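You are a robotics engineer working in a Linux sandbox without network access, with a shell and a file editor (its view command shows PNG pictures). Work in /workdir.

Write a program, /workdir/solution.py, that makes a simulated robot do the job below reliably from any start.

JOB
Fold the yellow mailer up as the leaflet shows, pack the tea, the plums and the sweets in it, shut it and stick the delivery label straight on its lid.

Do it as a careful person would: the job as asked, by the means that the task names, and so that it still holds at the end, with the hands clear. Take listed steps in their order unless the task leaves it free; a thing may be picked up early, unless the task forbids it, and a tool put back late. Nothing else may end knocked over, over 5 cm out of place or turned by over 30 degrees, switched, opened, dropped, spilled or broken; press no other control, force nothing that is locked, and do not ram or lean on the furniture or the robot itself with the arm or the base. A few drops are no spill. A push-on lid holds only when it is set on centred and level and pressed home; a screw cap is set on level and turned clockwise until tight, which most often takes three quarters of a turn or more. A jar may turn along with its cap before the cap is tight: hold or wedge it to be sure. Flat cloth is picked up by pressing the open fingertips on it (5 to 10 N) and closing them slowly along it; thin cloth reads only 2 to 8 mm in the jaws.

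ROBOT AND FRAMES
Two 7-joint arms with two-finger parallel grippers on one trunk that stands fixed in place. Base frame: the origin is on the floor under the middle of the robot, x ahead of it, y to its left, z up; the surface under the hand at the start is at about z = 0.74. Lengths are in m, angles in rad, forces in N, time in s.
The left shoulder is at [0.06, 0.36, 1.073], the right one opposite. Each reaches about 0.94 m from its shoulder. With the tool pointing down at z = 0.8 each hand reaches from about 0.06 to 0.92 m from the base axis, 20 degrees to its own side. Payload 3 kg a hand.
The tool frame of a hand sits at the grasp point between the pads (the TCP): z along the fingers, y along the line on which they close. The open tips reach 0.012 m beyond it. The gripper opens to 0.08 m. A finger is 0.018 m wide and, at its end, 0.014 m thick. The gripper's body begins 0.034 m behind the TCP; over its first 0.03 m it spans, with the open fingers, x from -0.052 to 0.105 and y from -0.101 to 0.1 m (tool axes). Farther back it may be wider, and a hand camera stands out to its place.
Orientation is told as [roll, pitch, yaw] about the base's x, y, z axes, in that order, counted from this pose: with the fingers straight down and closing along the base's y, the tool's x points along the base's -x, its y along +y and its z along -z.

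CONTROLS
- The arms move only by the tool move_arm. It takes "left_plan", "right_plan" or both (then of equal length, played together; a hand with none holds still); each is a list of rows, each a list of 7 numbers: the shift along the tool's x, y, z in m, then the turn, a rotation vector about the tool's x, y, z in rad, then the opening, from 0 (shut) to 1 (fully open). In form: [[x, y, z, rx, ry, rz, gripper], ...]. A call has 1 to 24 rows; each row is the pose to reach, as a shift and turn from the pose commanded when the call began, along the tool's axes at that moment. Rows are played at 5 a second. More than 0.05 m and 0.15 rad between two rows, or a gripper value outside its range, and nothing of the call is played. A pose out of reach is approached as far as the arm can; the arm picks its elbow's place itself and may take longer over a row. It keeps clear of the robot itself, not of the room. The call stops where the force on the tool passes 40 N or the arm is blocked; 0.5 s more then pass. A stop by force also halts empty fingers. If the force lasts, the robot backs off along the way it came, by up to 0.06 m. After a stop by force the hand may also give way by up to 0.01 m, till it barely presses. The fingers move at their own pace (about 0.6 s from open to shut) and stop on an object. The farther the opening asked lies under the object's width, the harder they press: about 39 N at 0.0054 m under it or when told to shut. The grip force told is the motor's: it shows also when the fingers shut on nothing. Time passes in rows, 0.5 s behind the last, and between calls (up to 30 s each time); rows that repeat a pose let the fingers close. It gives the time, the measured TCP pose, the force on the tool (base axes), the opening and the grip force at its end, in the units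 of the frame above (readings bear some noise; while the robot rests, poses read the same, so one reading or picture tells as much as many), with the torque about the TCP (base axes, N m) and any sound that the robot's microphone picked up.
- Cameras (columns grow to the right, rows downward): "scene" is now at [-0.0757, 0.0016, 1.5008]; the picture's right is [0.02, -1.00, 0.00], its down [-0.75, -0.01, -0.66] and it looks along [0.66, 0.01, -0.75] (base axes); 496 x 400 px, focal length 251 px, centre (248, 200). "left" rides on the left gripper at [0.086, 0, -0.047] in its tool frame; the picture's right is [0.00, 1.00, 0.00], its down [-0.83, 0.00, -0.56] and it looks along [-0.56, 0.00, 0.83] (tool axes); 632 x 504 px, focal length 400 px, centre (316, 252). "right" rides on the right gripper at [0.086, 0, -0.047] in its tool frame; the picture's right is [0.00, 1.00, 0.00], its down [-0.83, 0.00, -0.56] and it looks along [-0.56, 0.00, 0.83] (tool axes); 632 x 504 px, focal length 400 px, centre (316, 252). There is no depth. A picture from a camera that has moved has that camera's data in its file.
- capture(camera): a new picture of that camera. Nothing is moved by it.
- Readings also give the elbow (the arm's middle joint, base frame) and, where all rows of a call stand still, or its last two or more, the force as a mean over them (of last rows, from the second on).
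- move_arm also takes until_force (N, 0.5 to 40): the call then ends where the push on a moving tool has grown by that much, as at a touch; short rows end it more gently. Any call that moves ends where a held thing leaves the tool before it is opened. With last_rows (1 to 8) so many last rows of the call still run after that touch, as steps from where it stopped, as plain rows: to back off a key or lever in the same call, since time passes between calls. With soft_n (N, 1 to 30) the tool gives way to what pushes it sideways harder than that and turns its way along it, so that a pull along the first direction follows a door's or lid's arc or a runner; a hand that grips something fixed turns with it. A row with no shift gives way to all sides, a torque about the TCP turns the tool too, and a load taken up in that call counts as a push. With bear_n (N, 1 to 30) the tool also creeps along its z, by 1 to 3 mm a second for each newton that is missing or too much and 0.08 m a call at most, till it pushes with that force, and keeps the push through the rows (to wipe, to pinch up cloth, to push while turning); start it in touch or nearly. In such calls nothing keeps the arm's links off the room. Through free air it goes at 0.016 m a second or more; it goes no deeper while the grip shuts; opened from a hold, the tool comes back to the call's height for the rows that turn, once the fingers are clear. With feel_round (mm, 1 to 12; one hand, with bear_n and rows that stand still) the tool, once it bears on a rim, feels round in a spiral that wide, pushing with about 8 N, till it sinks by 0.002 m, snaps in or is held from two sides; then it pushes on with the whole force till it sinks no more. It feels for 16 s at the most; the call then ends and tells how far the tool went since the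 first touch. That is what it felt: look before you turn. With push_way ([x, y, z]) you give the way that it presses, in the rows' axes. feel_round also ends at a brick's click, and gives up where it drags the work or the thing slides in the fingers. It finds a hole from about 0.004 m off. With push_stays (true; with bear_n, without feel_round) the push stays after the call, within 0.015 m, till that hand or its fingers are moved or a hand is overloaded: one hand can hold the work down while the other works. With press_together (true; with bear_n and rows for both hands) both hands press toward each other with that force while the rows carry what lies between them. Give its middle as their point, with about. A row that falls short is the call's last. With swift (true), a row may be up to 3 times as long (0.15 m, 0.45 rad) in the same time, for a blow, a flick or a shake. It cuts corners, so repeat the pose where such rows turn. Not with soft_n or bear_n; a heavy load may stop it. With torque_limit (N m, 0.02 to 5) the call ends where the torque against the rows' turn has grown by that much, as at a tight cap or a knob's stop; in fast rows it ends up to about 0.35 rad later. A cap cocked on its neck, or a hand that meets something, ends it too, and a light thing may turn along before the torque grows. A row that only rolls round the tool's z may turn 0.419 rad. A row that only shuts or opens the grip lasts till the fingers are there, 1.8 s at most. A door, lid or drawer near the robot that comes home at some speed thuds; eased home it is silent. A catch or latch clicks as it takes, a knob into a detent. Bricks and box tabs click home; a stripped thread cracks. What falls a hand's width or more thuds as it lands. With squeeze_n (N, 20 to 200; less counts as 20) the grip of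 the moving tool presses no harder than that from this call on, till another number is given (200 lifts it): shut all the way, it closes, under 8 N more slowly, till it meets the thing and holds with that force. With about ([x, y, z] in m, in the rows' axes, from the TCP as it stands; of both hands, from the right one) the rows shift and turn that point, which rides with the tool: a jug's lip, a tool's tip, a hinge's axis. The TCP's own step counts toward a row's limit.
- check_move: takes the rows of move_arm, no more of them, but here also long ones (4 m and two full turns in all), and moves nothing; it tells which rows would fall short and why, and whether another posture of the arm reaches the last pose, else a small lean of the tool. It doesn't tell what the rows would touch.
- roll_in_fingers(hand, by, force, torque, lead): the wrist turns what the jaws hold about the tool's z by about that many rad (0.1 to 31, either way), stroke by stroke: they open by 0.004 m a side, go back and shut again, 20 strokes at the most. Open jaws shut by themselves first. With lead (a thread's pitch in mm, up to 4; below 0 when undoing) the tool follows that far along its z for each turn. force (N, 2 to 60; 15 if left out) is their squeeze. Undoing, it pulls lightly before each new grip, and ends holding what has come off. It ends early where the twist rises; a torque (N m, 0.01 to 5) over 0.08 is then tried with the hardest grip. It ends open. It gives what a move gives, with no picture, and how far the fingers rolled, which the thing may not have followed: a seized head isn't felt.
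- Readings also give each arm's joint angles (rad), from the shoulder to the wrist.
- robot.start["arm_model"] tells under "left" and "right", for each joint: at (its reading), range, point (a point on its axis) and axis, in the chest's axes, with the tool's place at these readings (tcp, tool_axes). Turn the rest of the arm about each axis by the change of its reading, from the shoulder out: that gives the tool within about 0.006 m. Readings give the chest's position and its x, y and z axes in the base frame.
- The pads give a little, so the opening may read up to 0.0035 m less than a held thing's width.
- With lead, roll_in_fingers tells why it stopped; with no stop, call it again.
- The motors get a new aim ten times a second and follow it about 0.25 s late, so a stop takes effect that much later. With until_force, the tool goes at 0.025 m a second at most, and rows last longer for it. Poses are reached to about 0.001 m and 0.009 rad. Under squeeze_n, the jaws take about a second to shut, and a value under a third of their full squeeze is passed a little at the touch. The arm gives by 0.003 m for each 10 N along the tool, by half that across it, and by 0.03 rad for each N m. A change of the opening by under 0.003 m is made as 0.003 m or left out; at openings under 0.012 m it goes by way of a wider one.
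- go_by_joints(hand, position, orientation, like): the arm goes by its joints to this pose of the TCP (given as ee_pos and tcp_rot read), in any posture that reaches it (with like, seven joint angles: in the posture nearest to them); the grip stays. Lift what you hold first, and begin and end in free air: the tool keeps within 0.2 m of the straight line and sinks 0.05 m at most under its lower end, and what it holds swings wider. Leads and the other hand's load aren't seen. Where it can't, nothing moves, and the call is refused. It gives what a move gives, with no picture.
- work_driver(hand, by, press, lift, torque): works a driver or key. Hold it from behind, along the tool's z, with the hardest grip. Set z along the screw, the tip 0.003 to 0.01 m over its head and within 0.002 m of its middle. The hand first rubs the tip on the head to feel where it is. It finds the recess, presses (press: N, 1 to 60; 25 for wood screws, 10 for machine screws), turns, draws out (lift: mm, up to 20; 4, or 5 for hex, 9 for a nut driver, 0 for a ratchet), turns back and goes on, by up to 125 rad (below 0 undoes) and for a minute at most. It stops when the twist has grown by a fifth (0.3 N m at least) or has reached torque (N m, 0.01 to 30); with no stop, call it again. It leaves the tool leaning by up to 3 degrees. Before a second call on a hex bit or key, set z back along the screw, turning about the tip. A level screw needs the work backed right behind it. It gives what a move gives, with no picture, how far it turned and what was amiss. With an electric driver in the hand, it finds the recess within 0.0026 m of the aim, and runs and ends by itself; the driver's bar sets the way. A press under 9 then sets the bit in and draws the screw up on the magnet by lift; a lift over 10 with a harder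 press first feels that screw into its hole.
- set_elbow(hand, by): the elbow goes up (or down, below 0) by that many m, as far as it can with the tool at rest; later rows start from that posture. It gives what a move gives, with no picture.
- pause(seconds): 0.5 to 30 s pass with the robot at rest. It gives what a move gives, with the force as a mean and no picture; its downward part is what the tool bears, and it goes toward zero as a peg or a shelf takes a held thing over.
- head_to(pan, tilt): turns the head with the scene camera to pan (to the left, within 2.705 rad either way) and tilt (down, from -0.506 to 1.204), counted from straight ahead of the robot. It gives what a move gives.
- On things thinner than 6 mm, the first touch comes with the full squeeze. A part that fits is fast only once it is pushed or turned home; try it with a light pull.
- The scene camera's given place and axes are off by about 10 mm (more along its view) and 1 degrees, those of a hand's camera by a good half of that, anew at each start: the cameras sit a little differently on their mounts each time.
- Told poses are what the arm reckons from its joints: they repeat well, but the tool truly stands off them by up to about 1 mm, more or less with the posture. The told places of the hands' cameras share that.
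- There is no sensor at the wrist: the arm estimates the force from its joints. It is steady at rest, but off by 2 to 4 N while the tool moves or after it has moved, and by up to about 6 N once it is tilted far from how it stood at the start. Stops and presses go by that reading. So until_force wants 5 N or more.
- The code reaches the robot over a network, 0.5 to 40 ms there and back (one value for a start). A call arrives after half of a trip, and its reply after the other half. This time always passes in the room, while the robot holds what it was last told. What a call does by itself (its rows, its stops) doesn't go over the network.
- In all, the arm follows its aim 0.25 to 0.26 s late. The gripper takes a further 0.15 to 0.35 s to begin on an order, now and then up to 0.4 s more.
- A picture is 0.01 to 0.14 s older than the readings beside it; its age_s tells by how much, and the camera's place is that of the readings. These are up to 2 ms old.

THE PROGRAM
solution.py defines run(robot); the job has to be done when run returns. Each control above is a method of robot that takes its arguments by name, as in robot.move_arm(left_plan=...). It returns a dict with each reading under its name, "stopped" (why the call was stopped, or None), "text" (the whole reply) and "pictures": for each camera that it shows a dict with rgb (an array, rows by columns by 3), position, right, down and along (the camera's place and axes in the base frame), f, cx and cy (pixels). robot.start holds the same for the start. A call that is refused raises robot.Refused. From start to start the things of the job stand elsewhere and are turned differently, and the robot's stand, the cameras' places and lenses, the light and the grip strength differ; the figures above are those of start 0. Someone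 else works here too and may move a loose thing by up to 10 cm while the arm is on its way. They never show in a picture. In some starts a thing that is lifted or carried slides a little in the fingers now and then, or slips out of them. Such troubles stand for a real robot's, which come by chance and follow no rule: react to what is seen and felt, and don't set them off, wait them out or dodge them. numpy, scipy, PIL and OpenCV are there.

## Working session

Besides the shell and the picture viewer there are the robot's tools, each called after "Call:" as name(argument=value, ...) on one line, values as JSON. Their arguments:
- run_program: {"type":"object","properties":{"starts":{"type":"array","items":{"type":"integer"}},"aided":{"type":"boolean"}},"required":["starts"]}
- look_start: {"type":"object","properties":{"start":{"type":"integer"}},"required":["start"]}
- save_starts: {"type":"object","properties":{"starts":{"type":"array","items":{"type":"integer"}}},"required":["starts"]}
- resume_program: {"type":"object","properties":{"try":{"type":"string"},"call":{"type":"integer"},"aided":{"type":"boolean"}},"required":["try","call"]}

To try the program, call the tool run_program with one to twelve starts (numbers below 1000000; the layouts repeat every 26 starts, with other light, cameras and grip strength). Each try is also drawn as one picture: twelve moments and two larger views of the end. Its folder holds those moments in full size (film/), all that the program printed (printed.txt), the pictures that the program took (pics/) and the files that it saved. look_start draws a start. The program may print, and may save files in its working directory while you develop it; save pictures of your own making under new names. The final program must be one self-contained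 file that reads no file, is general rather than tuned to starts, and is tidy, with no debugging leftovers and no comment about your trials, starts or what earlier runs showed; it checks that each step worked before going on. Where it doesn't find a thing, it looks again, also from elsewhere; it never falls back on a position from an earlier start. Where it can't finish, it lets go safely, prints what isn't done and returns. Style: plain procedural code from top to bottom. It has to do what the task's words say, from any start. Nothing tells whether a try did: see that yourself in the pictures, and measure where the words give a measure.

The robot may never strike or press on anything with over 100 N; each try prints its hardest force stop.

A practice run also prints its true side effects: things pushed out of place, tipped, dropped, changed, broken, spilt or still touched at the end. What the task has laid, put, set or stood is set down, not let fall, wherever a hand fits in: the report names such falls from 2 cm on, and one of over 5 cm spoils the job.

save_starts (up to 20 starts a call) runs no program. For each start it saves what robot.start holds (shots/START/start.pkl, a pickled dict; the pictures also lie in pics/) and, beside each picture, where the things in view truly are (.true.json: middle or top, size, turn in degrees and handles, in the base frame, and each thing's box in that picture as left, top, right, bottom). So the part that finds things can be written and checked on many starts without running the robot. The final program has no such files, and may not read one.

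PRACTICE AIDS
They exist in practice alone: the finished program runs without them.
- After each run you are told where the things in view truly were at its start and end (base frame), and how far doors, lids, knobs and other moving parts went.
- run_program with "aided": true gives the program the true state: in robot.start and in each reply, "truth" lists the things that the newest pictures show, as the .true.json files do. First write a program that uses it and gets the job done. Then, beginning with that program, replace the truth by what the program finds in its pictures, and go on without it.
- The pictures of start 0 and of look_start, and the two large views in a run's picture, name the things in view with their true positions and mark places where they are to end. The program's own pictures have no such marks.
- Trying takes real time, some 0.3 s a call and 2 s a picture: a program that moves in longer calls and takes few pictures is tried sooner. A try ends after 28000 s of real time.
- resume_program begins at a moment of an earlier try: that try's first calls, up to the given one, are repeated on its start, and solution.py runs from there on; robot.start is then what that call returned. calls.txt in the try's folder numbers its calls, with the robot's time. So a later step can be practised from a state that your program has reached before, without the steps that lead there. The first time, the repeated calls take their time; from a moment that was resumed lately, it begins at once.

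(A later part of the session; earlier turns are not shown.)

```bash
cd /workdir; cat dev/strip.py
```

```text
# builds the final solution.py from dev/src, without the dev harness
import glob,re,ast,sys
src=''.join(open(f).read() for f in sorted(glob.glob('/workdir/dev/src/[a-y]*_*.py')))
lines=[l for l in src.split('\n') if not re.match(r'\s*(note\(|log\(|dev_\w+\(|values = dev_look\()',l)]
out='\n'.join(lines).rstrip()+'\n'
ast.parse(out)
open(sys.argv[1] if len(sys.argv)>1 else '/workdir/solution.py','w').write(out)
print(len(out.split('\n')),'lines')
```

Call:
run_program(starts=[791,801,805,804,783,800,784,786,796,802,789,790])

```text
start 791: the program ran to its end; ended at 1028 s after 572 calls; force stops 0; side effects: none; picture: runs/084_start791/film.png
truly, at the start (base frame, m): yellow mailer middle [0.477, 0.037, 0.741], turned -5.0 degrees; tea middle [0.606, 0.427, 0.752], turned 107.0 degrees; yellow mailer inside top [0.478, 0.041, 0.743], turned -5.0 degrees; plums middle [0.432, 0.382, 0.751], turned 36.0 degrees; sweets middle [0.439, 0.477, 0.749], turned -82.0 degrees; delivery label middle [0.474, -0.246, 0.815], turned -98.0 degrees; yellow mailer tuck flap middle [0.498, 0.293, 0.741], turned to -0.0 degrees (shut 90.0, open 0.0); yellow mailer left lid wing middle [0.382, 0.221, 0.741], turned to 0.0 degrees (shut 90.0, open 0.0); yellow mailer right inner wall middle [0.673, 0.021, 0.741], turned to 0.0 degrees (shut 90.0, open 0.0); leaflet middle [0.884, -0.029, 0.873], turned -87.0 degrees; yellow mailer right wall top middle [0.64, 0.024, 0.741], turned to 0.0 degrees (shut 90.0, open 0.0); yellow mailer right front ear middle [0.59, -0.059, 0.741], turned to -0.0 degrees (shut 90.0, open 0.0); yellow mailer right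 outer wall middle [0.606, 0.026, 0.741], turned to -0.0 degrees (shut 90.0, open 0.0); yellow mailer lid middle [0.491, 0.211, 0.741], turned to -0.0 degrees (shut 90.0, open 0.0); yellow mailer right back ear middle [0.604, 0.113, 0.741], turned to 0.0 degrees (shut 90.0, open 0.0); yellow mailer left back ear middle [0.364, 0.133, 0.741], turned to 0.0 degrees (shut 90.0, open 0.0)
truly, at the end (base frame, m): delivery label middle [0.531, 0.159, 0.802], turned -116.0 degrees; yellow mailer right wall top middle [0.499, 0.091, 0.802], turned to 92.6 degrees (shut 90.0, open 0.0); yellow mailer left wall top middle [0.581, 0.263, 0.802], turned to 91.4 degrees (shut 90.0, open 0.0); yellow mailer right outer wall middle [0.497, 0.088, 0.772], turned to 89.6 degrees (shut 90.0, open 0.0); yellow mailer left outer wall middle [0.582, 0.266, 0.772], turned to 89.6 degrees (shut 90.0, open 0.0); yellow mailer right lid wing middle [0.504, 0.1, 0.778], turned to 94.9 degrees (shut 90.0, open 0.0); yellow mailer left lid wing middle [0.578, 0.255, 0.778], turned to 92.6 degrees (shut 90.0, open 0.0); yellow mailer right inner wall middle [0.5, 0.095, 0.772], turned to 86.7 degrees (shut 90.0, open 0.0); yellow mailer left inner wall middle [0.579, 0.26, 0.772], turned to 87.9 degrees (shut 90.0, open 0.0); yellow mailer lid middle [0.54, 0.177, 0.8], turned to 91.4 degrees (shut 90.0, open 0.0); yellow mailer front wall middle [0.488, 0.202, 0.772], turned to 89.4 degrees (shut 90.0, open 0.0); yellow mailer tuck flap middle [0.49, 0.201, 0.771], turned to 88.2 degrees (shut 90.0, open 0.0); label feeder middle [0.516, -0.252, 0.777], turned -98.0 degrees; yellow mailer back wall middle [0.591, 0.153, 0.772], turned to 91.0 degrees (shut 90.0, open 0.0)
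truly, parts that move: yellow mailer tuck flap turns from 90 (shut) to 0 (open) degrees: -0 at the start, -0 to 118.1 on the way, 88.2 at the end; yellow mailer left lid wing turns from 90 (shut) to 0 (open) degrees: 0 at the start, 0 to 165.1 on the way, 92.6 at the end; yellow mailer right inner wall turns from 90 (shut) to 0 (open) degrees: 0 at the start, 0 to 139.7 on the way, 86.7 at the end; yellow mailer right wall top turns from 90 (shut) to 0 (open) degrees: 0 at the start, -0.3 to 93.9 on the way, 92.6 at the end; yellow mailer right front ear turns from 90 (shut) to 0 (open) degrees: -0 at the start, -0 to 159.6 on the way, 89.5 at the end; yellow mailer right outer wall turns from 90 (shut) to 0 (open) degrees: -0 at the start, -0 to 90.5 on the way, 89.6 at the end; yellow mailer lid turns from 90 (shut) to 0 (open) degrees: -0 at the start, -7.2 to 91.5 on the way, 91.4 at the end; yellow mailer right back ear turns from 90 (shut) to 0 (open) degrees: 0 at the start, 0 to 161.5 on the way, 90 at the end
The mailer is folded, packed, shut and labelled.

start 801: the program ran to its end; ended at 985 s after 539 calls; force stops 0; side effects: none; picture: runs/084_start801/film.png
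truly, at the start (base frame, m): yellow mailer middle [0.566, 0.152, 0.741], turned 157.0 degrees; tea middle [0.65, 0.349, 0.752], turned -155.0 degrees; yellow mailer inside top [0.565, 0.148, 0.743], turned 157.0 degrees; plums middle [0.45, 0.43, 0.751], turned -172.0 degrees; sweets middle [0.639, 0.448, 0.749], turned -1.0 degrees; delivery label middle [0.434, -0.322, 0.815], turned -125.0 degrees; yellow mailer lid middle [0.499, -0.009, 0.741], turned to -0.0 degrees (shut 90.0, open 0.0); yellow mailer tuck flap middle [0.467, -0.085, 0.741], turned to -0.0 degrees (shut 90.0, open 0.0); yellow mailer left lid wing middle [0.6, -0.052, 0.741], turned to 0.0 degrees (shut 90.0, open 0.0); yellow mailer back wall middle [0.532, 0.071, 0.741], turned to -0.0 degrees (shut 90.0, open 0.0); yellow mailer left back ear middle [0.644, 0.026, 0.741], turned to 0.0 degrees (shut 90.0, open 0.0); yellow mailer right lid wing middle [0.398, 0.033, 0.741], turned to 0.0 degrees (shut 90.0, open 0.0); yellow mailer right front ear middle [0.489, 0.279, 0.741], turned to -0.0 degrees (shut 90.0, open 0.0); yellow mailer right back ear middle [0.422, 0.119, 0.741], turned to 0.0 degrees (shut 90.0, open 0.0); yellow mailer left outer wall middle [0.685, 0.102, 0.741], turned to -0.0 degrees (shut 90.0, open 0.0); yellow mailer left wall top middle [0.717, 0.089, 0.741], turned to 0.0 degrees (shut 90.0, open 0.0)
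truly, at the end (base frame, m): delivery label middle [0.578, 0.037, 0.802], turned -79.0 degrees; yellow mailer right wall top middle [0.596, -0.037, 0.803], turned to 90.2 degrees (shut 90.0, open 0.0); yellow mailer left wall top middle [0.559, 0.149, 0.803], turned to 88.9 degrees (shut 90.0, open 0.0); yellow mailer right outer wall middle [0.597, -0.041, 0.772], turned to 89.5 degrees (shut 90.0, open 0.0); yellow mailer left outer wall middle [0.558, 0.153, 0.772], turned to 89.5 degrees (shut 90.0, open 0.0); yellow mailer right lid wing middle [0.595, -0.027, 0.778], turned to 94.3 degrees (shut 90.0, open 0.0); yellow mailer right inner wall middle [0.595, -0.034, 0.772], turned to 89.2 degrees (shut 90.0, open 0.0); yellow mailer left lid wing middle [0.562, 0.141, 0.778], turned to 91.7 degrees (shut 90.0, open 0.0); yellow mailer left inner wall middle [0.56, 0.146, 0.773], turned to 90.5 degrees (shut 90.0, open 0.0); label feeder middle [0.469, -0.346, 0.777], turned -125.0 degrees; yellow mailer lid middle [0.578, 0.056, 0.8], turned to 91.5 degrees (shut 90.0, open 0.0); yellow mailer front wall middle [0.521, 0.045, 0.772], turned to 89.4 degrees (shut 90.0, open 0.0); yellow mailer tuck flap middle [0.524, 0.045, 0.771], turned to 88.1 degrees (shut 90.0, open 0.0); yellow mailer back wall middle [0.634, 0.067, 0.772], turned to 90.9 degrees (shut 90.0, open 0.0)
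truly, parts that move: yellow mailer lid turns from 90 (shut) to 0 (open) degrees: -0 at the start, -6.5 to 91.5 on the way, 91.5 at the end; yellow mailer tuck flap turns from 90 (shut) to 0 (open) degrees: -0 at the start, -0 to 115.9 on the way, 88.1 at the end; yellow mailer left lid wing turns from 90 (shut) to 0 (open) degrees: 0 at the start, 0 to 167.6 on the way, 91.7 at the end; yellow mailer back wall turns from 90 (shut) to 0 (open) degrees: -0 at the start, -0 to 92.4 on the way, 90.9 at the end; yellow mailer left back ear turns from 90 (shut) to 0 (open) degrees: 0 at the start, -0.4 to 159.3 on the way, 90 at the end; yellow mailer right lid wing turns from 90 (shut) to 0 (open) degrees: 0 at the start, 0 to 165.6 on the way, 94.3 at the end; yellow mailer right front ear turns from 90 (shut) to 0 (open) degrees: -0 at the start, -0 to 160.9 on the way, 89.5 at the end; yellow mailer right back ear turns from 90 (shut) to 0 (open) degrees: 0 at the start, 0 to 161.3 on the way, 90 at the end
The mailer is folded, packed, shut and labelled.

start 805: the program ran to its end; ended at 979 s after 542 calls; force stops 1, the hardest at 54 N; side effects: none; picture: runs/084_start805/film.png
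truly, at the start (base frame, m): yellow mailer middle [0.395, -0.03, 0.741], turned -87.0 degrees; tea middle [0.576, 0.188, 0.752], turned 10.0 degrees; yellow mailer inside top [0.399, -0.03, 0.743], turned -87.0 degrees; plums middle [0.552, 0.408, 0.751], turned 95.0 degrees; sweets middle [0.429, 0.304, 0.749], turned 4.0 degrees; delivery label middle [0.455, -0.39, 0.815], turned -63.0 degrees; yellow mailer right lid wing middle [0.575, -0.13, 0.741], turned to 0.0 degrees (shut 90.0, open 0.0); label feeder middle [0.494, -0.37, 0.777], turned -63.0 degrees; yellow mailer right back ear middle [0.488, -0.146, 0.741], turned to 0.0 degrees (shut 90.0, open 0.0); yellow mailer right inner wall middle [0.405, -0.226, 0.741], turned to 0.0 degrees (shut 90.0, open 0.0); yellow mailer right wall top middle [0.403, -0.193, 0.741], turned to 0.0 degrees (shut 90.0, open 0.0); yellow mailer right outer wall middle [0.401, -0.159, 0.741], turned to -0.0 degrees (shut 90.0, open 0.0); yellow mailer lid middle [0.569, -0.021, 0.741], turned to -0.0 degrees (shut 90.0, open 0.0); yellow mailer back wall middle [0.483, -0.026, 0.741], turned to -0.0 degrees (shut 90.0, open 0.0); yellow mailer tuck flap middle [0.651, -0.017, 0.741], turned to -0.0 degrees (shut 90.0, open 0.0); yellow mailer left inner wall middle [0.384, 0.165, 0.741], turned to 0.0 degrees (shut 90.0, open 0.0)
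truly, at the end (base frame, m): delivery label middle [0.469, 0.117, 0.802], turned -82.0 degrees; yellow mailer left wall top middle [0.452, 0.231, 0.802], turned to 91.9 degrees (shut 90.0, open 0.0); yellow mailer right wall top middle [0.481, 0.042, 0.802], turned to 92.6 degrees (shut 90.0, open 0.0); yellow mailer left outer wall middle [0.452, 0.234, 0.772], turned to 89.6 degrees (shut 90.0, open 0.0); yellow mailer right outer wall middle [0.481, 0.039, 0.772], turned to 89.6 degrees (shut 90.0, open 0.0); yellow mailer left lid wing middle [0.454, 0.221, 0.778], turned to 93.6 degrees (shut 90.0, open 0.0); yellow mailer left inner wall middle [0.453, 0.227, 0.772], turned to 87.5 degrees (shut 90.0, open 0.0); yellow mailer right lid wing middle [0.48, 0.052, 0.778], turned to 93.5 degrees (shut 90.0, open 0.0); yellow mailer right inner wall middle [0.48, 0.046, 0.772], turned to 86.7 degrees (shut 90.0, open 0.0); yellow mailer lid middle [0.467, 0.137, 0.8], turned to 91.5 degrees (shut 90.0, open 0.0); yellow mailer front wall middle [0.409, 0.128, 0.772], turned to 89.4 degrees (shut 90.0, open 0.0); yellow mailer tuck flap middle [0.412, 0.128, 0.771], turned to 88.1 degrees (shut 90.0, open 0.0); label feeder middle [0.494, -0.37, 0.777], turned -63.0 degrees; yellow mailer back wall middle [0.523, 0.145, 0.772], turned to 90.9 degrees (shut 90.0, open 0.0); leaflet middle [0.835, -0.015, 0.873], turned -71.0 degrees
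truly, parts that move: yellow mailer right lid wing turns from 90 (shut) to 0 (open) degrees: 0 at the start, 0 to 165.6 on the way, 93.5 at the end; yellow mailer right back ear turns from 90 (shut) to 0 (open) degrees: 0 at the start, 0 to 162.4 on the way, 90 at the end; yellow mailer right inner wall turns from 90 (shut) to 0 (open) degrees: 0 at the start, 0 to 139.6 on the way, 86.7 at the end; yellow mailer right wall top turns from 90 (shut) to 0 (open) degrees: 0 at the start, -0.3 to 93.8 on the way, 92.6 at the end; yellow mailer right outer wall turns from 90 (shut) to 0 (open) degrees: -0 at the start, -0 to 90.6 on the way, 89.6 at the end; yellow mailer lid turns from 90 (shut) to 0 (open) degrees: -0 at the start, -7.3 to 91.5 on the way, 91.5 at the end; yellow mailer back wall turns from 90 (shut) to 0 (open) degrees: -0 at the start, -0 to 92.4 on the way, 90.9 at the end; yellow mailer tuck flap turns from 90 (shut) to 0 (open) degrees: -0 at the start, -0 to 117.8 on the way, 88.1 at the end
Once more, as stopped in row 11 (left hand): the force on the tool passed its limit at 54 N (the readings are from after the stop); the commanded pose is now the measured one.
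The mailer is folded, packed, shut and labelled.

start 804: the program ran to its end; ended at 1028 s after 570 calls; force stops 0; side effects: none; picture: runs/084_start804/film.png
truly, at the start (base frame, m): yellow mailer middle [0.565, -0.158, 0.741], turned 109.0 degrees; tea middle [0.815, 0.336, 0.752], turned 160.0 degrees; yellow mailer inside top [0.562, -0.16, 0.743], turned 109.0 degrees; plums middle [0.65, 0.196, 0.751], turned 94.0 degrees; sweets middle [0.627, 0.314, 0.749], turned -113.0 degrees; delivery label middle [0.735, -0.409, 0.815], turned -111.0 degrees; yellow mailer left outer wall middle [0.607, -0.28, 0.741], turned to -0.0 degrees (shut 90.0, open 0.0); yellow mailer left front ear middle [0.686, -0.244, 0.741], turned to -0.0 degrees (shut 90.0, open 0.0); yellow mailer left wall top middle [0.618, -0.312, 0.741], turned to 0.0 degrees (shut 90.0, open 0.0); yellow mailer left inner wall middle [0.629, -0.344, 0.741], turned to 0.0 degrees (shut 90.0, open 0.0); yellow mailer front wall middle [0.648, -0.13, 0.741], turned to 0.0 degrees (shut 90.0, open 0.0); yellow mailer left back ear middle [0.522, -0.3, 0.741], turned to 0.0 degrees (shut 90.0, open 0.0); yellow mailer back wall middle [0.482, -0.187, 0.741], turned to -0.0 degrees (shut 90.0, open 0.0); yellow mailer right inner wall middle [0.502, 0.027, 0.741], turned to 0.0 degrees (shut 90.0, open 0.0); yellow mailer right front ear middle [0.608, -0.016, 0.741], turned to -0.0 degrees (shut 90.0, open 0.0); yellow mailer right wall top middle [0.513, -0.004, 0.741], turned to 0.0 degrees (shut 90.0, open 0.0)
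truly, at the end (base frame, m): delivery label middle [0.518, -0.039, 0.802], turned -92.0 degrees; yellow mailer right wall top middle [0.519, -0.115, 0.802], turned to 90.9 degrees (shut 90.0, open 0.0); yellow mailer left wall top middle [0.526, 0.075, 0.803], turned to 88.2 degrees (shut 90.0, open 0.0); yellow mailer right outer wall middle [0.519, -0.119, 0.772], turned to 89.6 degrees (shut 90.0, open 0.0); yellow mailer left outer wall middle [0.526, 0.078, 0.772], turned to 89.5 degrees (shut 90.0, open 0.0); yellow mailer right lid wing middle [0.52, -0.106, 0.778], turned to 93.8 degrees (shut 90.0, open 0.0); yellow mailer right inner wall middle [0.519, -0.111, 0.772], turned to 88.4 degrees (shut 90.0, open 0.0); yellow mailer left lid wing middle [0.527, 0.066, 0.778], turned to 91.8 degrees (shut 90.0, open 0.0); yellow mailer left inner wall middle [0.526, 0.071, 0.773], turned to 91.1 degrees (shut 90.0, open 0.0); yellow mailer lid middle [0.523, -0.02, 0.8], turned to 91.5 degrees (shut 90.0, open 0.0); yellow mailer front wall middle [0.465, -0.018, 0.772], turned to 89.4 degrees (shut 90.0, open 0.0); yellow mailer tuck flap middle [0.468, -0.018, 0.771], turned to 88.1 degrees (shut 90.0, open 0.0); yellow mailer back wall middle [0.58, -0.022, 0.772], turned to 90.9 degrees (shut 90.0, open 0.0); label feeder middle [0.775, -0.424, 0.777], turned -111.0 degrees
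truly, parts that move: yellow mailer left outer wall turns from 90 (shut) to 0 (open) degrees: -0 at the start, -0 to 90.5 on the way, 89.5 at the end; yellow mailer left front ear turns from 90 (shut) to 0 (open) degrees: -0 at the start, -0 to 158.9 on the way, 89.5 at the end; yellow mailer left wall top turns from 90 (shut) to 0 (open) degrees: 0 at the start, -0.3 to 89.6 on the way, 88.2 at the end; yellow mailer left inner wall turns from 90 (shut) to 0 (open) degrees: 0 at the start, 0 to 140.3 on the way, 91.1 at the end; yellow mailer front wall turns from 90 (shut) to 0 (open) degrees: 0 at the start, 0 to 128.3 on the way, 89.4 at the end; yellow mailer left back ear turns from 90 (shut) to 0 (open) degrees: 0 at the start, 0 to 160.2 on the way, 89.5 at the end; yellow mailer back wall turns from 90 (shut) to 0 (open) degrees: -0 at the start, -0 to 92.4 on the way, 90.9 at the end; yellow mailer right inner wall turns from 90 (shut) to 0 (open) degrees: 0 at the start, 0 to 140.1 on the way, 88.4 at the end
The mailer is folded, packed, shut and labelled.

start 783: the program ran to its end; ended at 1050 s after 592 calls; force stops 0; side effects: none; picture: runs/084_start783/film.png
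truly, at the start (base frame, m): yellow mailer middle [0.382, 0.125, 0.741], turned -122.0 degrees; tea middle [0.569, 0.54, 0.752], turned 124.0 degrees; yellow mailer inside top [0.385, 0.123, 0.743], turned -122.0 degrees; plums middle [0.309, 0.339, 0.751], turned 44.0 degrees; sweets middle [0.428, 0.414, 0.749], turned 96.0 degrees; delivery label middle [0.412, -0.296, 0.815], turned -99.0 degrees; yellow mailer back wall middle [0.457, 0.078, 0.741], turned to -0.0 degrees (shut 90.0, open 0.0); yellow mailer right back ear middle [0.391, -0.023, 0.741], turned to 0.0 degrees (shut 90.0, open 0.0); yellow mailer right outer wall middle [0.313, 0.016, 0.741], turned to -0.0 degrees (shut 90.0, open 0.0); yellow mailer lid middle [0.53, 0.032, 0.741], turned to -0.0 degrees (shut 90.0, open 0.0); yellow mailer right lid wing middle [0.472, -0.061, 0.741], turned to 0.0 degrees (shut 90.0, open 0.0); yellow mailer right wall top middle [0.295, -0.013, 0.741], turned to 0.0 degrees (shut 90.0, open 0.0); yellow mailer right inner wall middle [0.278, -0.041, 0.741], turned to 0.0 degrees (shut 90.0, open 0.0); yellow mailer front wall middle [0.308, 0.172, 0.741], turned to 0.0 degrees (shut 90.0, open 0.0); yellow mailer right front ear middle [0.245, 0.069, 0.741], turned to -0.0 degrees (shut 90.0, open 0.0); yellow mailer left back ear middle [0.52, 0.181, 0.741], turned to 0.0 degrees (shut 90.0, open 0.0)
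truly, at the end (base frame, m): delivery label middle [0.559, 0.162, 0.802], turned -109.0 degrees; yellow mailer left wall top middle [0.589, 0.273, 0.802], turned to 90.7 degrees (shut 90.0, open 0.0); yellow mailer right wall top middle [0.53, 0.092, 0.802], turned to 91.4 degrees (shut 90.0, open 0.0); yellow mailer left outer wall middle [0.59, 0.276, 0.772], turned to 89.5 degrees (shut 90.0, open 0.0); yellow mailer left lid wing middle [0.587, 0.264, 0.778], turned to 92.0 degrees (shut 90.0, open 0.0); yellow mailer left inner wall middle [0.588, 0.269, 0.772], turned to 88.7 degrees (shut 90.0, open 0.0); yellow mailer right outer wall middle [0.529, 0.089, 0.772], turned to 89.6 degrees (shut 90.0, open 0.0); yellow mailer right lid wing middle [0.534, 0.101, 0.778], turned to 93.8 degrees (shut 90.0, open 0.0); yellow mailer right inner wall middle [0.531, 0.095, 0.772], turned to 87.9 degrees (shut 90.0, open 0.0); yellow mailer lid middle [0.56, 0.182, 0.8], turned to 91.5 degrees (shut 90.0, open 0.0); yellow mailer front wall middle [0.504, 0.2, 0.772], turned to 89.4 degrees (shut 90.0, open 0.0); yellow mailer tuck flap middle [0.507, 0.199, 0.771], turned to 88.1 degrees (shut 90.0, open 0.0); yellow mailer back wall middle [0.614, 0.165, 0.772], turned to 90.9 degrees (shut 90.0, open 0.0); label feeder middle [0.454, -0.303, 0.777], turned -99.0 degrees
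truly, parts that move: yellow mailer back wall turns from 90 (shut) to 0 (open) degrees: -0 at the start, -0 to 92.4 on the way, 90.9 at the end; yellow mailer right back ear turns from 90 (shut) to 0 (open) degrees: 0 at the start, 0 to 162.3 on the way, 89.5 at the end; yellow mailer right outer wall turns from 90 (shut) to 0 (open) degrees: -0 at the start, -0 to 90.6 on the way, 89.6 at the end; yellow mailer lid turns from 90 (shut) to 0 (open) degrees: -0 at the start, -6.6 to 91.5 on the way, 91.5 at the end; yellow mailer right lid wing turns from 90 (shut) to 0 (open) degrees: 0 at the start, 0 to 166.2 on the way, 93.8 at the end; yellow mailer right wall top turns from 90 (shut) to 0 (open) degrees: 0 at the start, -0.3 to 92.7 on the way, 91.4 at the end; yellow mailer right inner wall turns from 90 (shut) to 0 (open) degrees: 0 at the start, 0 to 140.1 on the way, 87.9 at the end; yellow mailer front wall turns from 90 (shut) to 0 (open) degrees: 0 at the start, 0 to 130.4 on the way, 89.4 at the end
Once more, as the carton slipped out of the fingers.
Once more, as the carton slipped out of the fingers.
The mailer is folded, packed, shut and labelled.

start 800: the program ran to its end; ended at 1093 s after 601 calls; force stops 1, the hardest at 40 N; side effects: none; picture: runs/084_start800/film.png
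truly, at the start (base frame, m): yellow mailer middle [0.565, -0.143, 0.741], turned 90.0 degrees; tea middle [0.772, 0.109, 0.752], turned -4.0 degrees; yellow mailer inside top [0.561, -0.143, 0.743], turned 90.0 degrees; plums middle [0.557, 0.331, 0.751], turned 87.0 degrees; sweets middle [0.522, 0.212, 0.749], turned -122.0 degrees; delivery label middle [0.531, -0.468, 0.815], turned -75.0 degrees; yellow mailer right inner wall middle [0.566, 0.053, 0.741], turned to 0.0 degrees (shut 90.0, open 0.0); yellow mailer left front ear middle [0.652, -0.264, 0.741], turned to -0.0 degrees (shut 90.0, open 0.0); yellow mailer right wall top middle [0.566, 0.02, 0.741], turned to 0.0 degrees (shut 90.0, open 0.0); yellow mailer left outer wall middle [0.565, -0.272, 0.741], turned to -0.0 degrees (shut 90.0, open 0.0); yellow mailer left wall top middle [0.565, -0.306, 0.741], turned to 0.0 degrees (shut 90.0, open 0.0); yellow mailer front wall middle [0.653, -0.143, 0.741], turned to 0.0 degrees (shut 90.0, open 0.0); yellow mailer left inner wall middle [0.565, -0.339, 0.741], turned to 0.0 degrees (shut 90.0, open 0.0); yellow mailer right outer wall middle [0.566, -0.014, 0.741], turned to -0.0 degrees (shut 90.0, open 0.0); yellow mailer left back ear middle [0.478, -0.263, 0.741], turned to 0.0 degrees (shut 90.0, open 0.0); yellow mailer right back ear middle [0.479, -0.022, 0.741], turned to 0.0 degrees (shut 90.0, open 0.0)
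truly, at the end (base frame, m): delivery label middle [0.506, 0.0, 0.802], turned -95.0 degrees; yellow mailer right wall top middle [0.501, -0.076, 0.802], turned to 92.1 degrees (shut 90.0, open 0.0); yellow mailer left wall top middle [0.519, 0.114, 0.803], turned to 89.8 degrees (shut 90.0, open 0.0); yellow mailer right outer wall middle [0.501, -0.079, 0.772], turned to 89.6 degrees (shut 90.0, open 0.0); yellow mailer left outer wall middle [0.519, 0.117, 0.772], turned to 89.5 degrees (shut 90.0, open 0.0); yellow mailer right lid wing middle [0.503, -0.066, 0.778], turned to 93.6 degrees (shut 90.0, open 0.0); yellow mailer right inner wall middle [0.502, -0.072, 0.772], turned to 87.2 degrees (shut 90.0, open 0.0); yellow mailer left lid wing middle [0.519, 0.104, 0.778], turned to 92.8 degrees (shut 90.0, open 0.0); yellow mailer left inner wall middle [0.518, 0.11, 0.773], turned to 89.5 degrees (shut 90.0, open 0.0); yellow mailer lid middle [0.511, 0.019, 0.8], turned to 91.5 degrees (shut 90.0, open 0.0); yellow mailer front wall middle [0.452, 0.024, 0.772], turned to 89.4 degrees (shut 90.0, open 0.0); yellow mailer tuck flap middle [0.455, 0.024, 0.771], turned to 88.1 degrees (shut 90.0, open 0.0); yellow mailer back wall middle [0.567, 0.014, 0.772], turned to 90.9 degrees (shut 90.0, open 0.0); label feeder middle [0.573, -0.457, 0.777], turned -75.0 degrees
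truly, parts that move: yellow mailer right inner wall turns from 90 (shut) to 0 (open) degrees: 0 at the start, 0 to 140.1 on the way, 87.2 at the end; yellow mailer left front ear turns from 90 (shut) to 0 (open) degrees: -0 at the start, -0 to 159.9 on the way, 89.5 at the end; yellow mailer right wall top turns from 90 (shut) to 0 (open) degrees: 0 at the start, -0.3 to 93.4 on the way, 92.1 at the end; yellow mailer left outer wall turns from 90 (shut) to 0 (open) degrees: -0 at the start, -0 to 90.4 on the way, 89.5 at the end; yellow mailer left wall top turns from 90 (shut) to 0 (open) degrees: 0 at the start, -0.3 to 91.3 on the way, 89.8 at the end; yellow mailer front wall turns from 90 (shut) to 0 (open) degrees: 0 at the start, 0 to 128.5 on the way, 89.4 at the end; yellow mailer left inner wall turns from 90 (shut) to 0 (open) degrees: 0 at the start, 0 to 140.8 on the way, 89.5 at the end; yellow mailer right outer wall turns from 90 (shut) to 0 (open) degrees: -0 at the start, -1.1 to 90.6 on the way, 89.6 at the end
Once more, as stopped in row 1 (right hand): the force on the tool passed its limit at 40 N (the readings are from after the stop); the commanded pose is now the measured one.
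The mailer is folded, packed, shut and labelled.

start 784: the program ran to its end; ended at 1012 s after 555 calls; force stops 0; side effects: none; picture: runs/084_start784/film.png
truly, at the start (base frame, m): yellow mailer middle [0.381, 0.141, 0.741], turned -100.0 degrees; tea middle [0.581, 0.484, 0.752], turned 65.0 degrees; yellow mailer inside top [0.385, 0.14, 0.743], turned -100.0 degrees; plums middle [0.619, 0.298, 0.751], turned -51.0 degrees; sweets middle [0.444, 0.474, 0.749], turned 31.0 degrees; delivery label middle [0.479, -0.214, 0.815], turned -126.0 degrees; yellow mailer right back ear middle [0.446, 0.007, 0.741], turned to 0.0 degrees (shut 90.0, open 0.0); yellow mailer right lid wing middle [0.535, 0.002, 0.741], turned to 0.0 degrees (shut 90.0, open 0.0); yellow mailer back wall middle [0.468, 0.125, 0.741], turned to -0.0 degrees (shut 90.0, open 0.0); yellow mailer lid middle [0.553, 0.11, 0.741], turned to -0.0 degrees (shut 90.0, open 0.0); yellow mailer left inner wall middle [0.416, 0.334, 0.741], turned to 0.0 degrees (shut 90.0, open 0.0); yellow mailer right outer wall middle [0.359, 0.014, 0.741], turned to -0.0 degrees (shut 90.0, open 0.0); yellow mailer right wall top middle [0.353, -0.02, 0.741], turned to 0.0 degrees (shut 90.0, open 0.0); yellow mailer right inner wall middle [0.347, -0.052, 0.741], turned to 0.0 degrees (shut 90.0, open 0.0); yellow mailer tuck flap middle [0.635, 0.096, 0.741], turned to -0.0 degrees (shut 90.0, open 0.0); yellow mailer left wall top middle [0.41, 0.301, 0.741], turned to 0.0 degrees (shut 90.0, open 0.0)
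truly, at the end (base frame, m): delivery label middle [0.536, 0.201, 0.802], turned -115.0 degrees; yellow mailer right wall top middle [0.506, 0.132, 0.802], turned to 91.3 degrees (shut 90.0, open 0.0); yellow mailer left wall top middle [0.588, 0.304, 0.803], turned to 88.5 degrees (shut 90.0, open 0.0); yellow mailer right outer wall middle [0.505, 0.129, 0.772], turned to 89.6 degrees (shut 90.0, open 0.0); yellow mailer right lid wing middle [0.511, 0.14, 0.778], turned to 94.1 degrees (shut 90.0, open 0.0); yellow mailer right inner wall middle [0.508, 0.135, 0.772], turned to 88.0 degrees (shut 90.0, open 0.0); yellow mailer left outer wall middle [0.589, 0.307, 0.772], turned to 89.5 degrees (shut 90.0, open 0.0); yellow mailer left lid wing middle [0.585, 0.295, 0.778], turned to 91.3 degrees (shut 90.0, open 0.0); yellow mailer left inner wall middle [0.586, 0.3, 0.773], turned to 90.8 degrees (shut 90.0, open 0.0); yellow mailer lid middle [0.548, 0.217, 0.8], turned to 91.5 degrees (shut 90.0, open 0.0); yellow mailer front wall middle [0.495, 0.242, 0.772], turned to 89.4 degrees (shut 90.0, open 0.0); yellow mailer tuck flap middle [0.498, 0.241, 0.771], turned to 88.1 degrees (shut 90.0, open 0.0); yellow mailer back wall middle [0.599, 0.193, 0.772], turned to 90.9 degrees (shut 90.0, open 0.0); label feeder middle [0.514, -0.239, 0.777], turned -125.0 degrees
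truly, parts that move: yellow mailer right back ear turns from 90 (shut) to 0 (open) degrees: 0 at the start, 0 to 159.8 on the way, 89.5 at the end; yellow mailer right lid wing turns from 90 (shut) to 0 (open) degrees: 0 at the start, 0 to 167.8 on the way, 94.1 at the end; yellow mailer back wall turns from 90 (shut) to 0 (open) degrees: -0 at the start, -0 to 92.4 on the way, 90.9 at the end; yellow mailer lid turns from 90 (shut) to 0 (open) degrees: -0 at the start, -6.9 to 91.5 on the way, 91.5 at the end; yellow mailer left inner wall turns from 90 (shut) to 0 (open) degrees: 0 at the start, 0 to 140 on the way, 90.8 at the end; yellow mailer right outer wall turns from 90 (shut) to 0 (open) degrees: -0 at the start, -0 to 90.6 on the way, 89.6 at the end; yellow mailer right wall top turns from 90 (shut) to 0 (open) degrees: 0 at the start, -0.3 to 92.5 on the way, 91.3 at the end; yellow mailer right inner wall turns from 90 (shut) to 0 (open) degrees: 0 at the start, 0 to 140.1 on the way, 88 at the end
The mailer is folded, packed, shut and labelled.

start 786: the program ran to its end; ended at 1003 s after 558 calls; force stops 0; side effects: none; picture: runs/084_start786/film.png
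truly, at the start (base frame, m): yellow mailer middle [0.479, 0.103, 0.741], turned -109.0 degrees; tea middle [0.709, 0.447, 0.752], turned 112.0 degrees; yellow mailer inside top [0.483, 0.102, 0.743], turned -109.0 degrees; plums middle [0.511, 0.381, 0.751], turned 112.0 degrees; sweets middle [0.675, 0.349, 0.749], turned -43.0 degrees; delivery label middle [0.64, -0.239, 0.815], turned -89.0 degrees; yellow mailer right back ear middle [0.522, -0.039, 0.741], turned to 0.0 degrees (shut 90.0, open 0.0); yellow mailer right wall top middle [0.426, -0.051, 0.741], turned to 0.0 degrees (shut 90.0, open 0.0); yellow mailer right outer wall middle [0.437, -0.019, 0.741], turned to -0.0 degrees (shut 90.0, open 0.0); yellow mailer right inner wall middle [0.415, -0.082, 0.741], turned to 0.0 degrees (shut 90.0, open 0.0); yellow mailer right lid wing middle [0.609, -0.058, 0.741], turned to 0.0 degrees (shut 90.0, open 0.0); yellow mailer right front ear middle [0.358, 0.018, 0.741], turned to -0.0 degrees (shut 90.0, open 0.0); yellow mailer left inner wall middle [0.544, 0.289, 0.741], turned to 0.0 degrees (shut 90.0, open 0.0); yellow mailer back wall middle [0.563, 0.074, 0.741], turned to -0.0 degrees (shut 90.0, open 0.0); yellow mailer left wall top middle [0.533, 0.257, 0.741], turned to 0.0 degrees (shut 90.0, open 0.0); yellow mailer lid middle [0.644, 0.046, 0.741], turned to -0.0 degrees (shut 90.0, open 0.0)
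truly, at the end (base frame, m): delivery label middle [0.529, 0.144, 0.802], turned -101.0 degrees; yellow mailer right wall top middle [0.515, 0.068, 0.802], turned to 92.8 degrees (shut 90.0, open 0.0); yellow mailer left wall top middle [0.553, 0.254, 0.803], turned to 88.6 degrees (shut 90.0, open 0.0); yellow mailer right outer wall middle [0.514, 0.065, 0.772], turned to 89.6 degrees (shut 90.0, open 0.0); yellow mailer left outer wall middle [0.554, 0.258, 0.772], turned to 89.5 degrees (shut 90.0, open 0.0); yellow mailer right lid wing middle [0.517, 0.077, 0.778], turned to 92.5 degrees (shut 90.0, open 0.0); yellow mailer right inner wall middle [0.515, 0.072, 0.772], turned to 86.6 degrees (shut 90.0, open 0.0); yellow mailer left lid wing middle [0.552, 0.245, 0.778], turned to 92.8 degrees (shut 90.0, open 0.0); yellow mailer left inner wall middle [0.552, 0.251, 0.773], turned to 90.7 degrees (shut 90.0, open 0.0); yellow mailer lid middle [0.535, 0.161, 0.8], turned to 91.5 degrees (shut 90.0, open 0.0); yellow mailer front wall middle [0.477, 0.173, 0.772], turned to 89.4 degrees (shut 90.0, open 0.0); yellow mailer tuck flap middle [0.48, 0.172, 0.771], turned to 88.1 degrees (shut 90.0, open 0.0); yellow mailer back wall middle [0.59, 0.149, 0.772], turned to 90.9 degrees (shut 90.0, open 0.0); label feeder middle [0.683, -0.239, 0.777], turned -89.0 degrees
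truly, parts that move: yellow mailer right back ear turns from 90 (shut) to 0 (open) degrees: 0 at the start, 0 to 160.8 on the way, 90 at the end; yellow mailer right wall top turns from 90 (shut) to 0 (open) degrees: 0 at the start, -0.3 to 94 on the way, 92.8 at the end; yellow mailer right outer wall turns from 90 (shut) to 0 (open) degrees: -0 at the start, -0 to 90.6 on the way, 89.6 at the end; yellow mailer right inner wall turns from 90 (shut) to 0 (open) degrees: 0 at the start, 0 to 140.1 on the way, 86.6 at the end; yellow mailer right lid wing turns from 90 (shut) to 0 (open) degrees: 0 at the start, 0 to 163.9 on the way, 92.5 at the end; yellow mailer right front ear turns from 90 (shut) to 0 (open) degrees: -0 at the start, -0 to 162.1 on the way, 89.5 at the end; yellow mailer left inner wall turns from 90 (shut) to 0 (open) degrees: 0 at the start, 0 to 140.2 on the way, 90.7 at the end; yellow mailer back wall turns from 90 (shut) to 0 (open) degrees: -0 at the start, -0 to 92.4 on the way, 90.9 at the end
The mailer is folded, packed, shut and labelled.

start 796: the program ran to its end; ended at 950 s after 525 calls; force stops 0; side effects: none; picture: runs/084_start796/film.png
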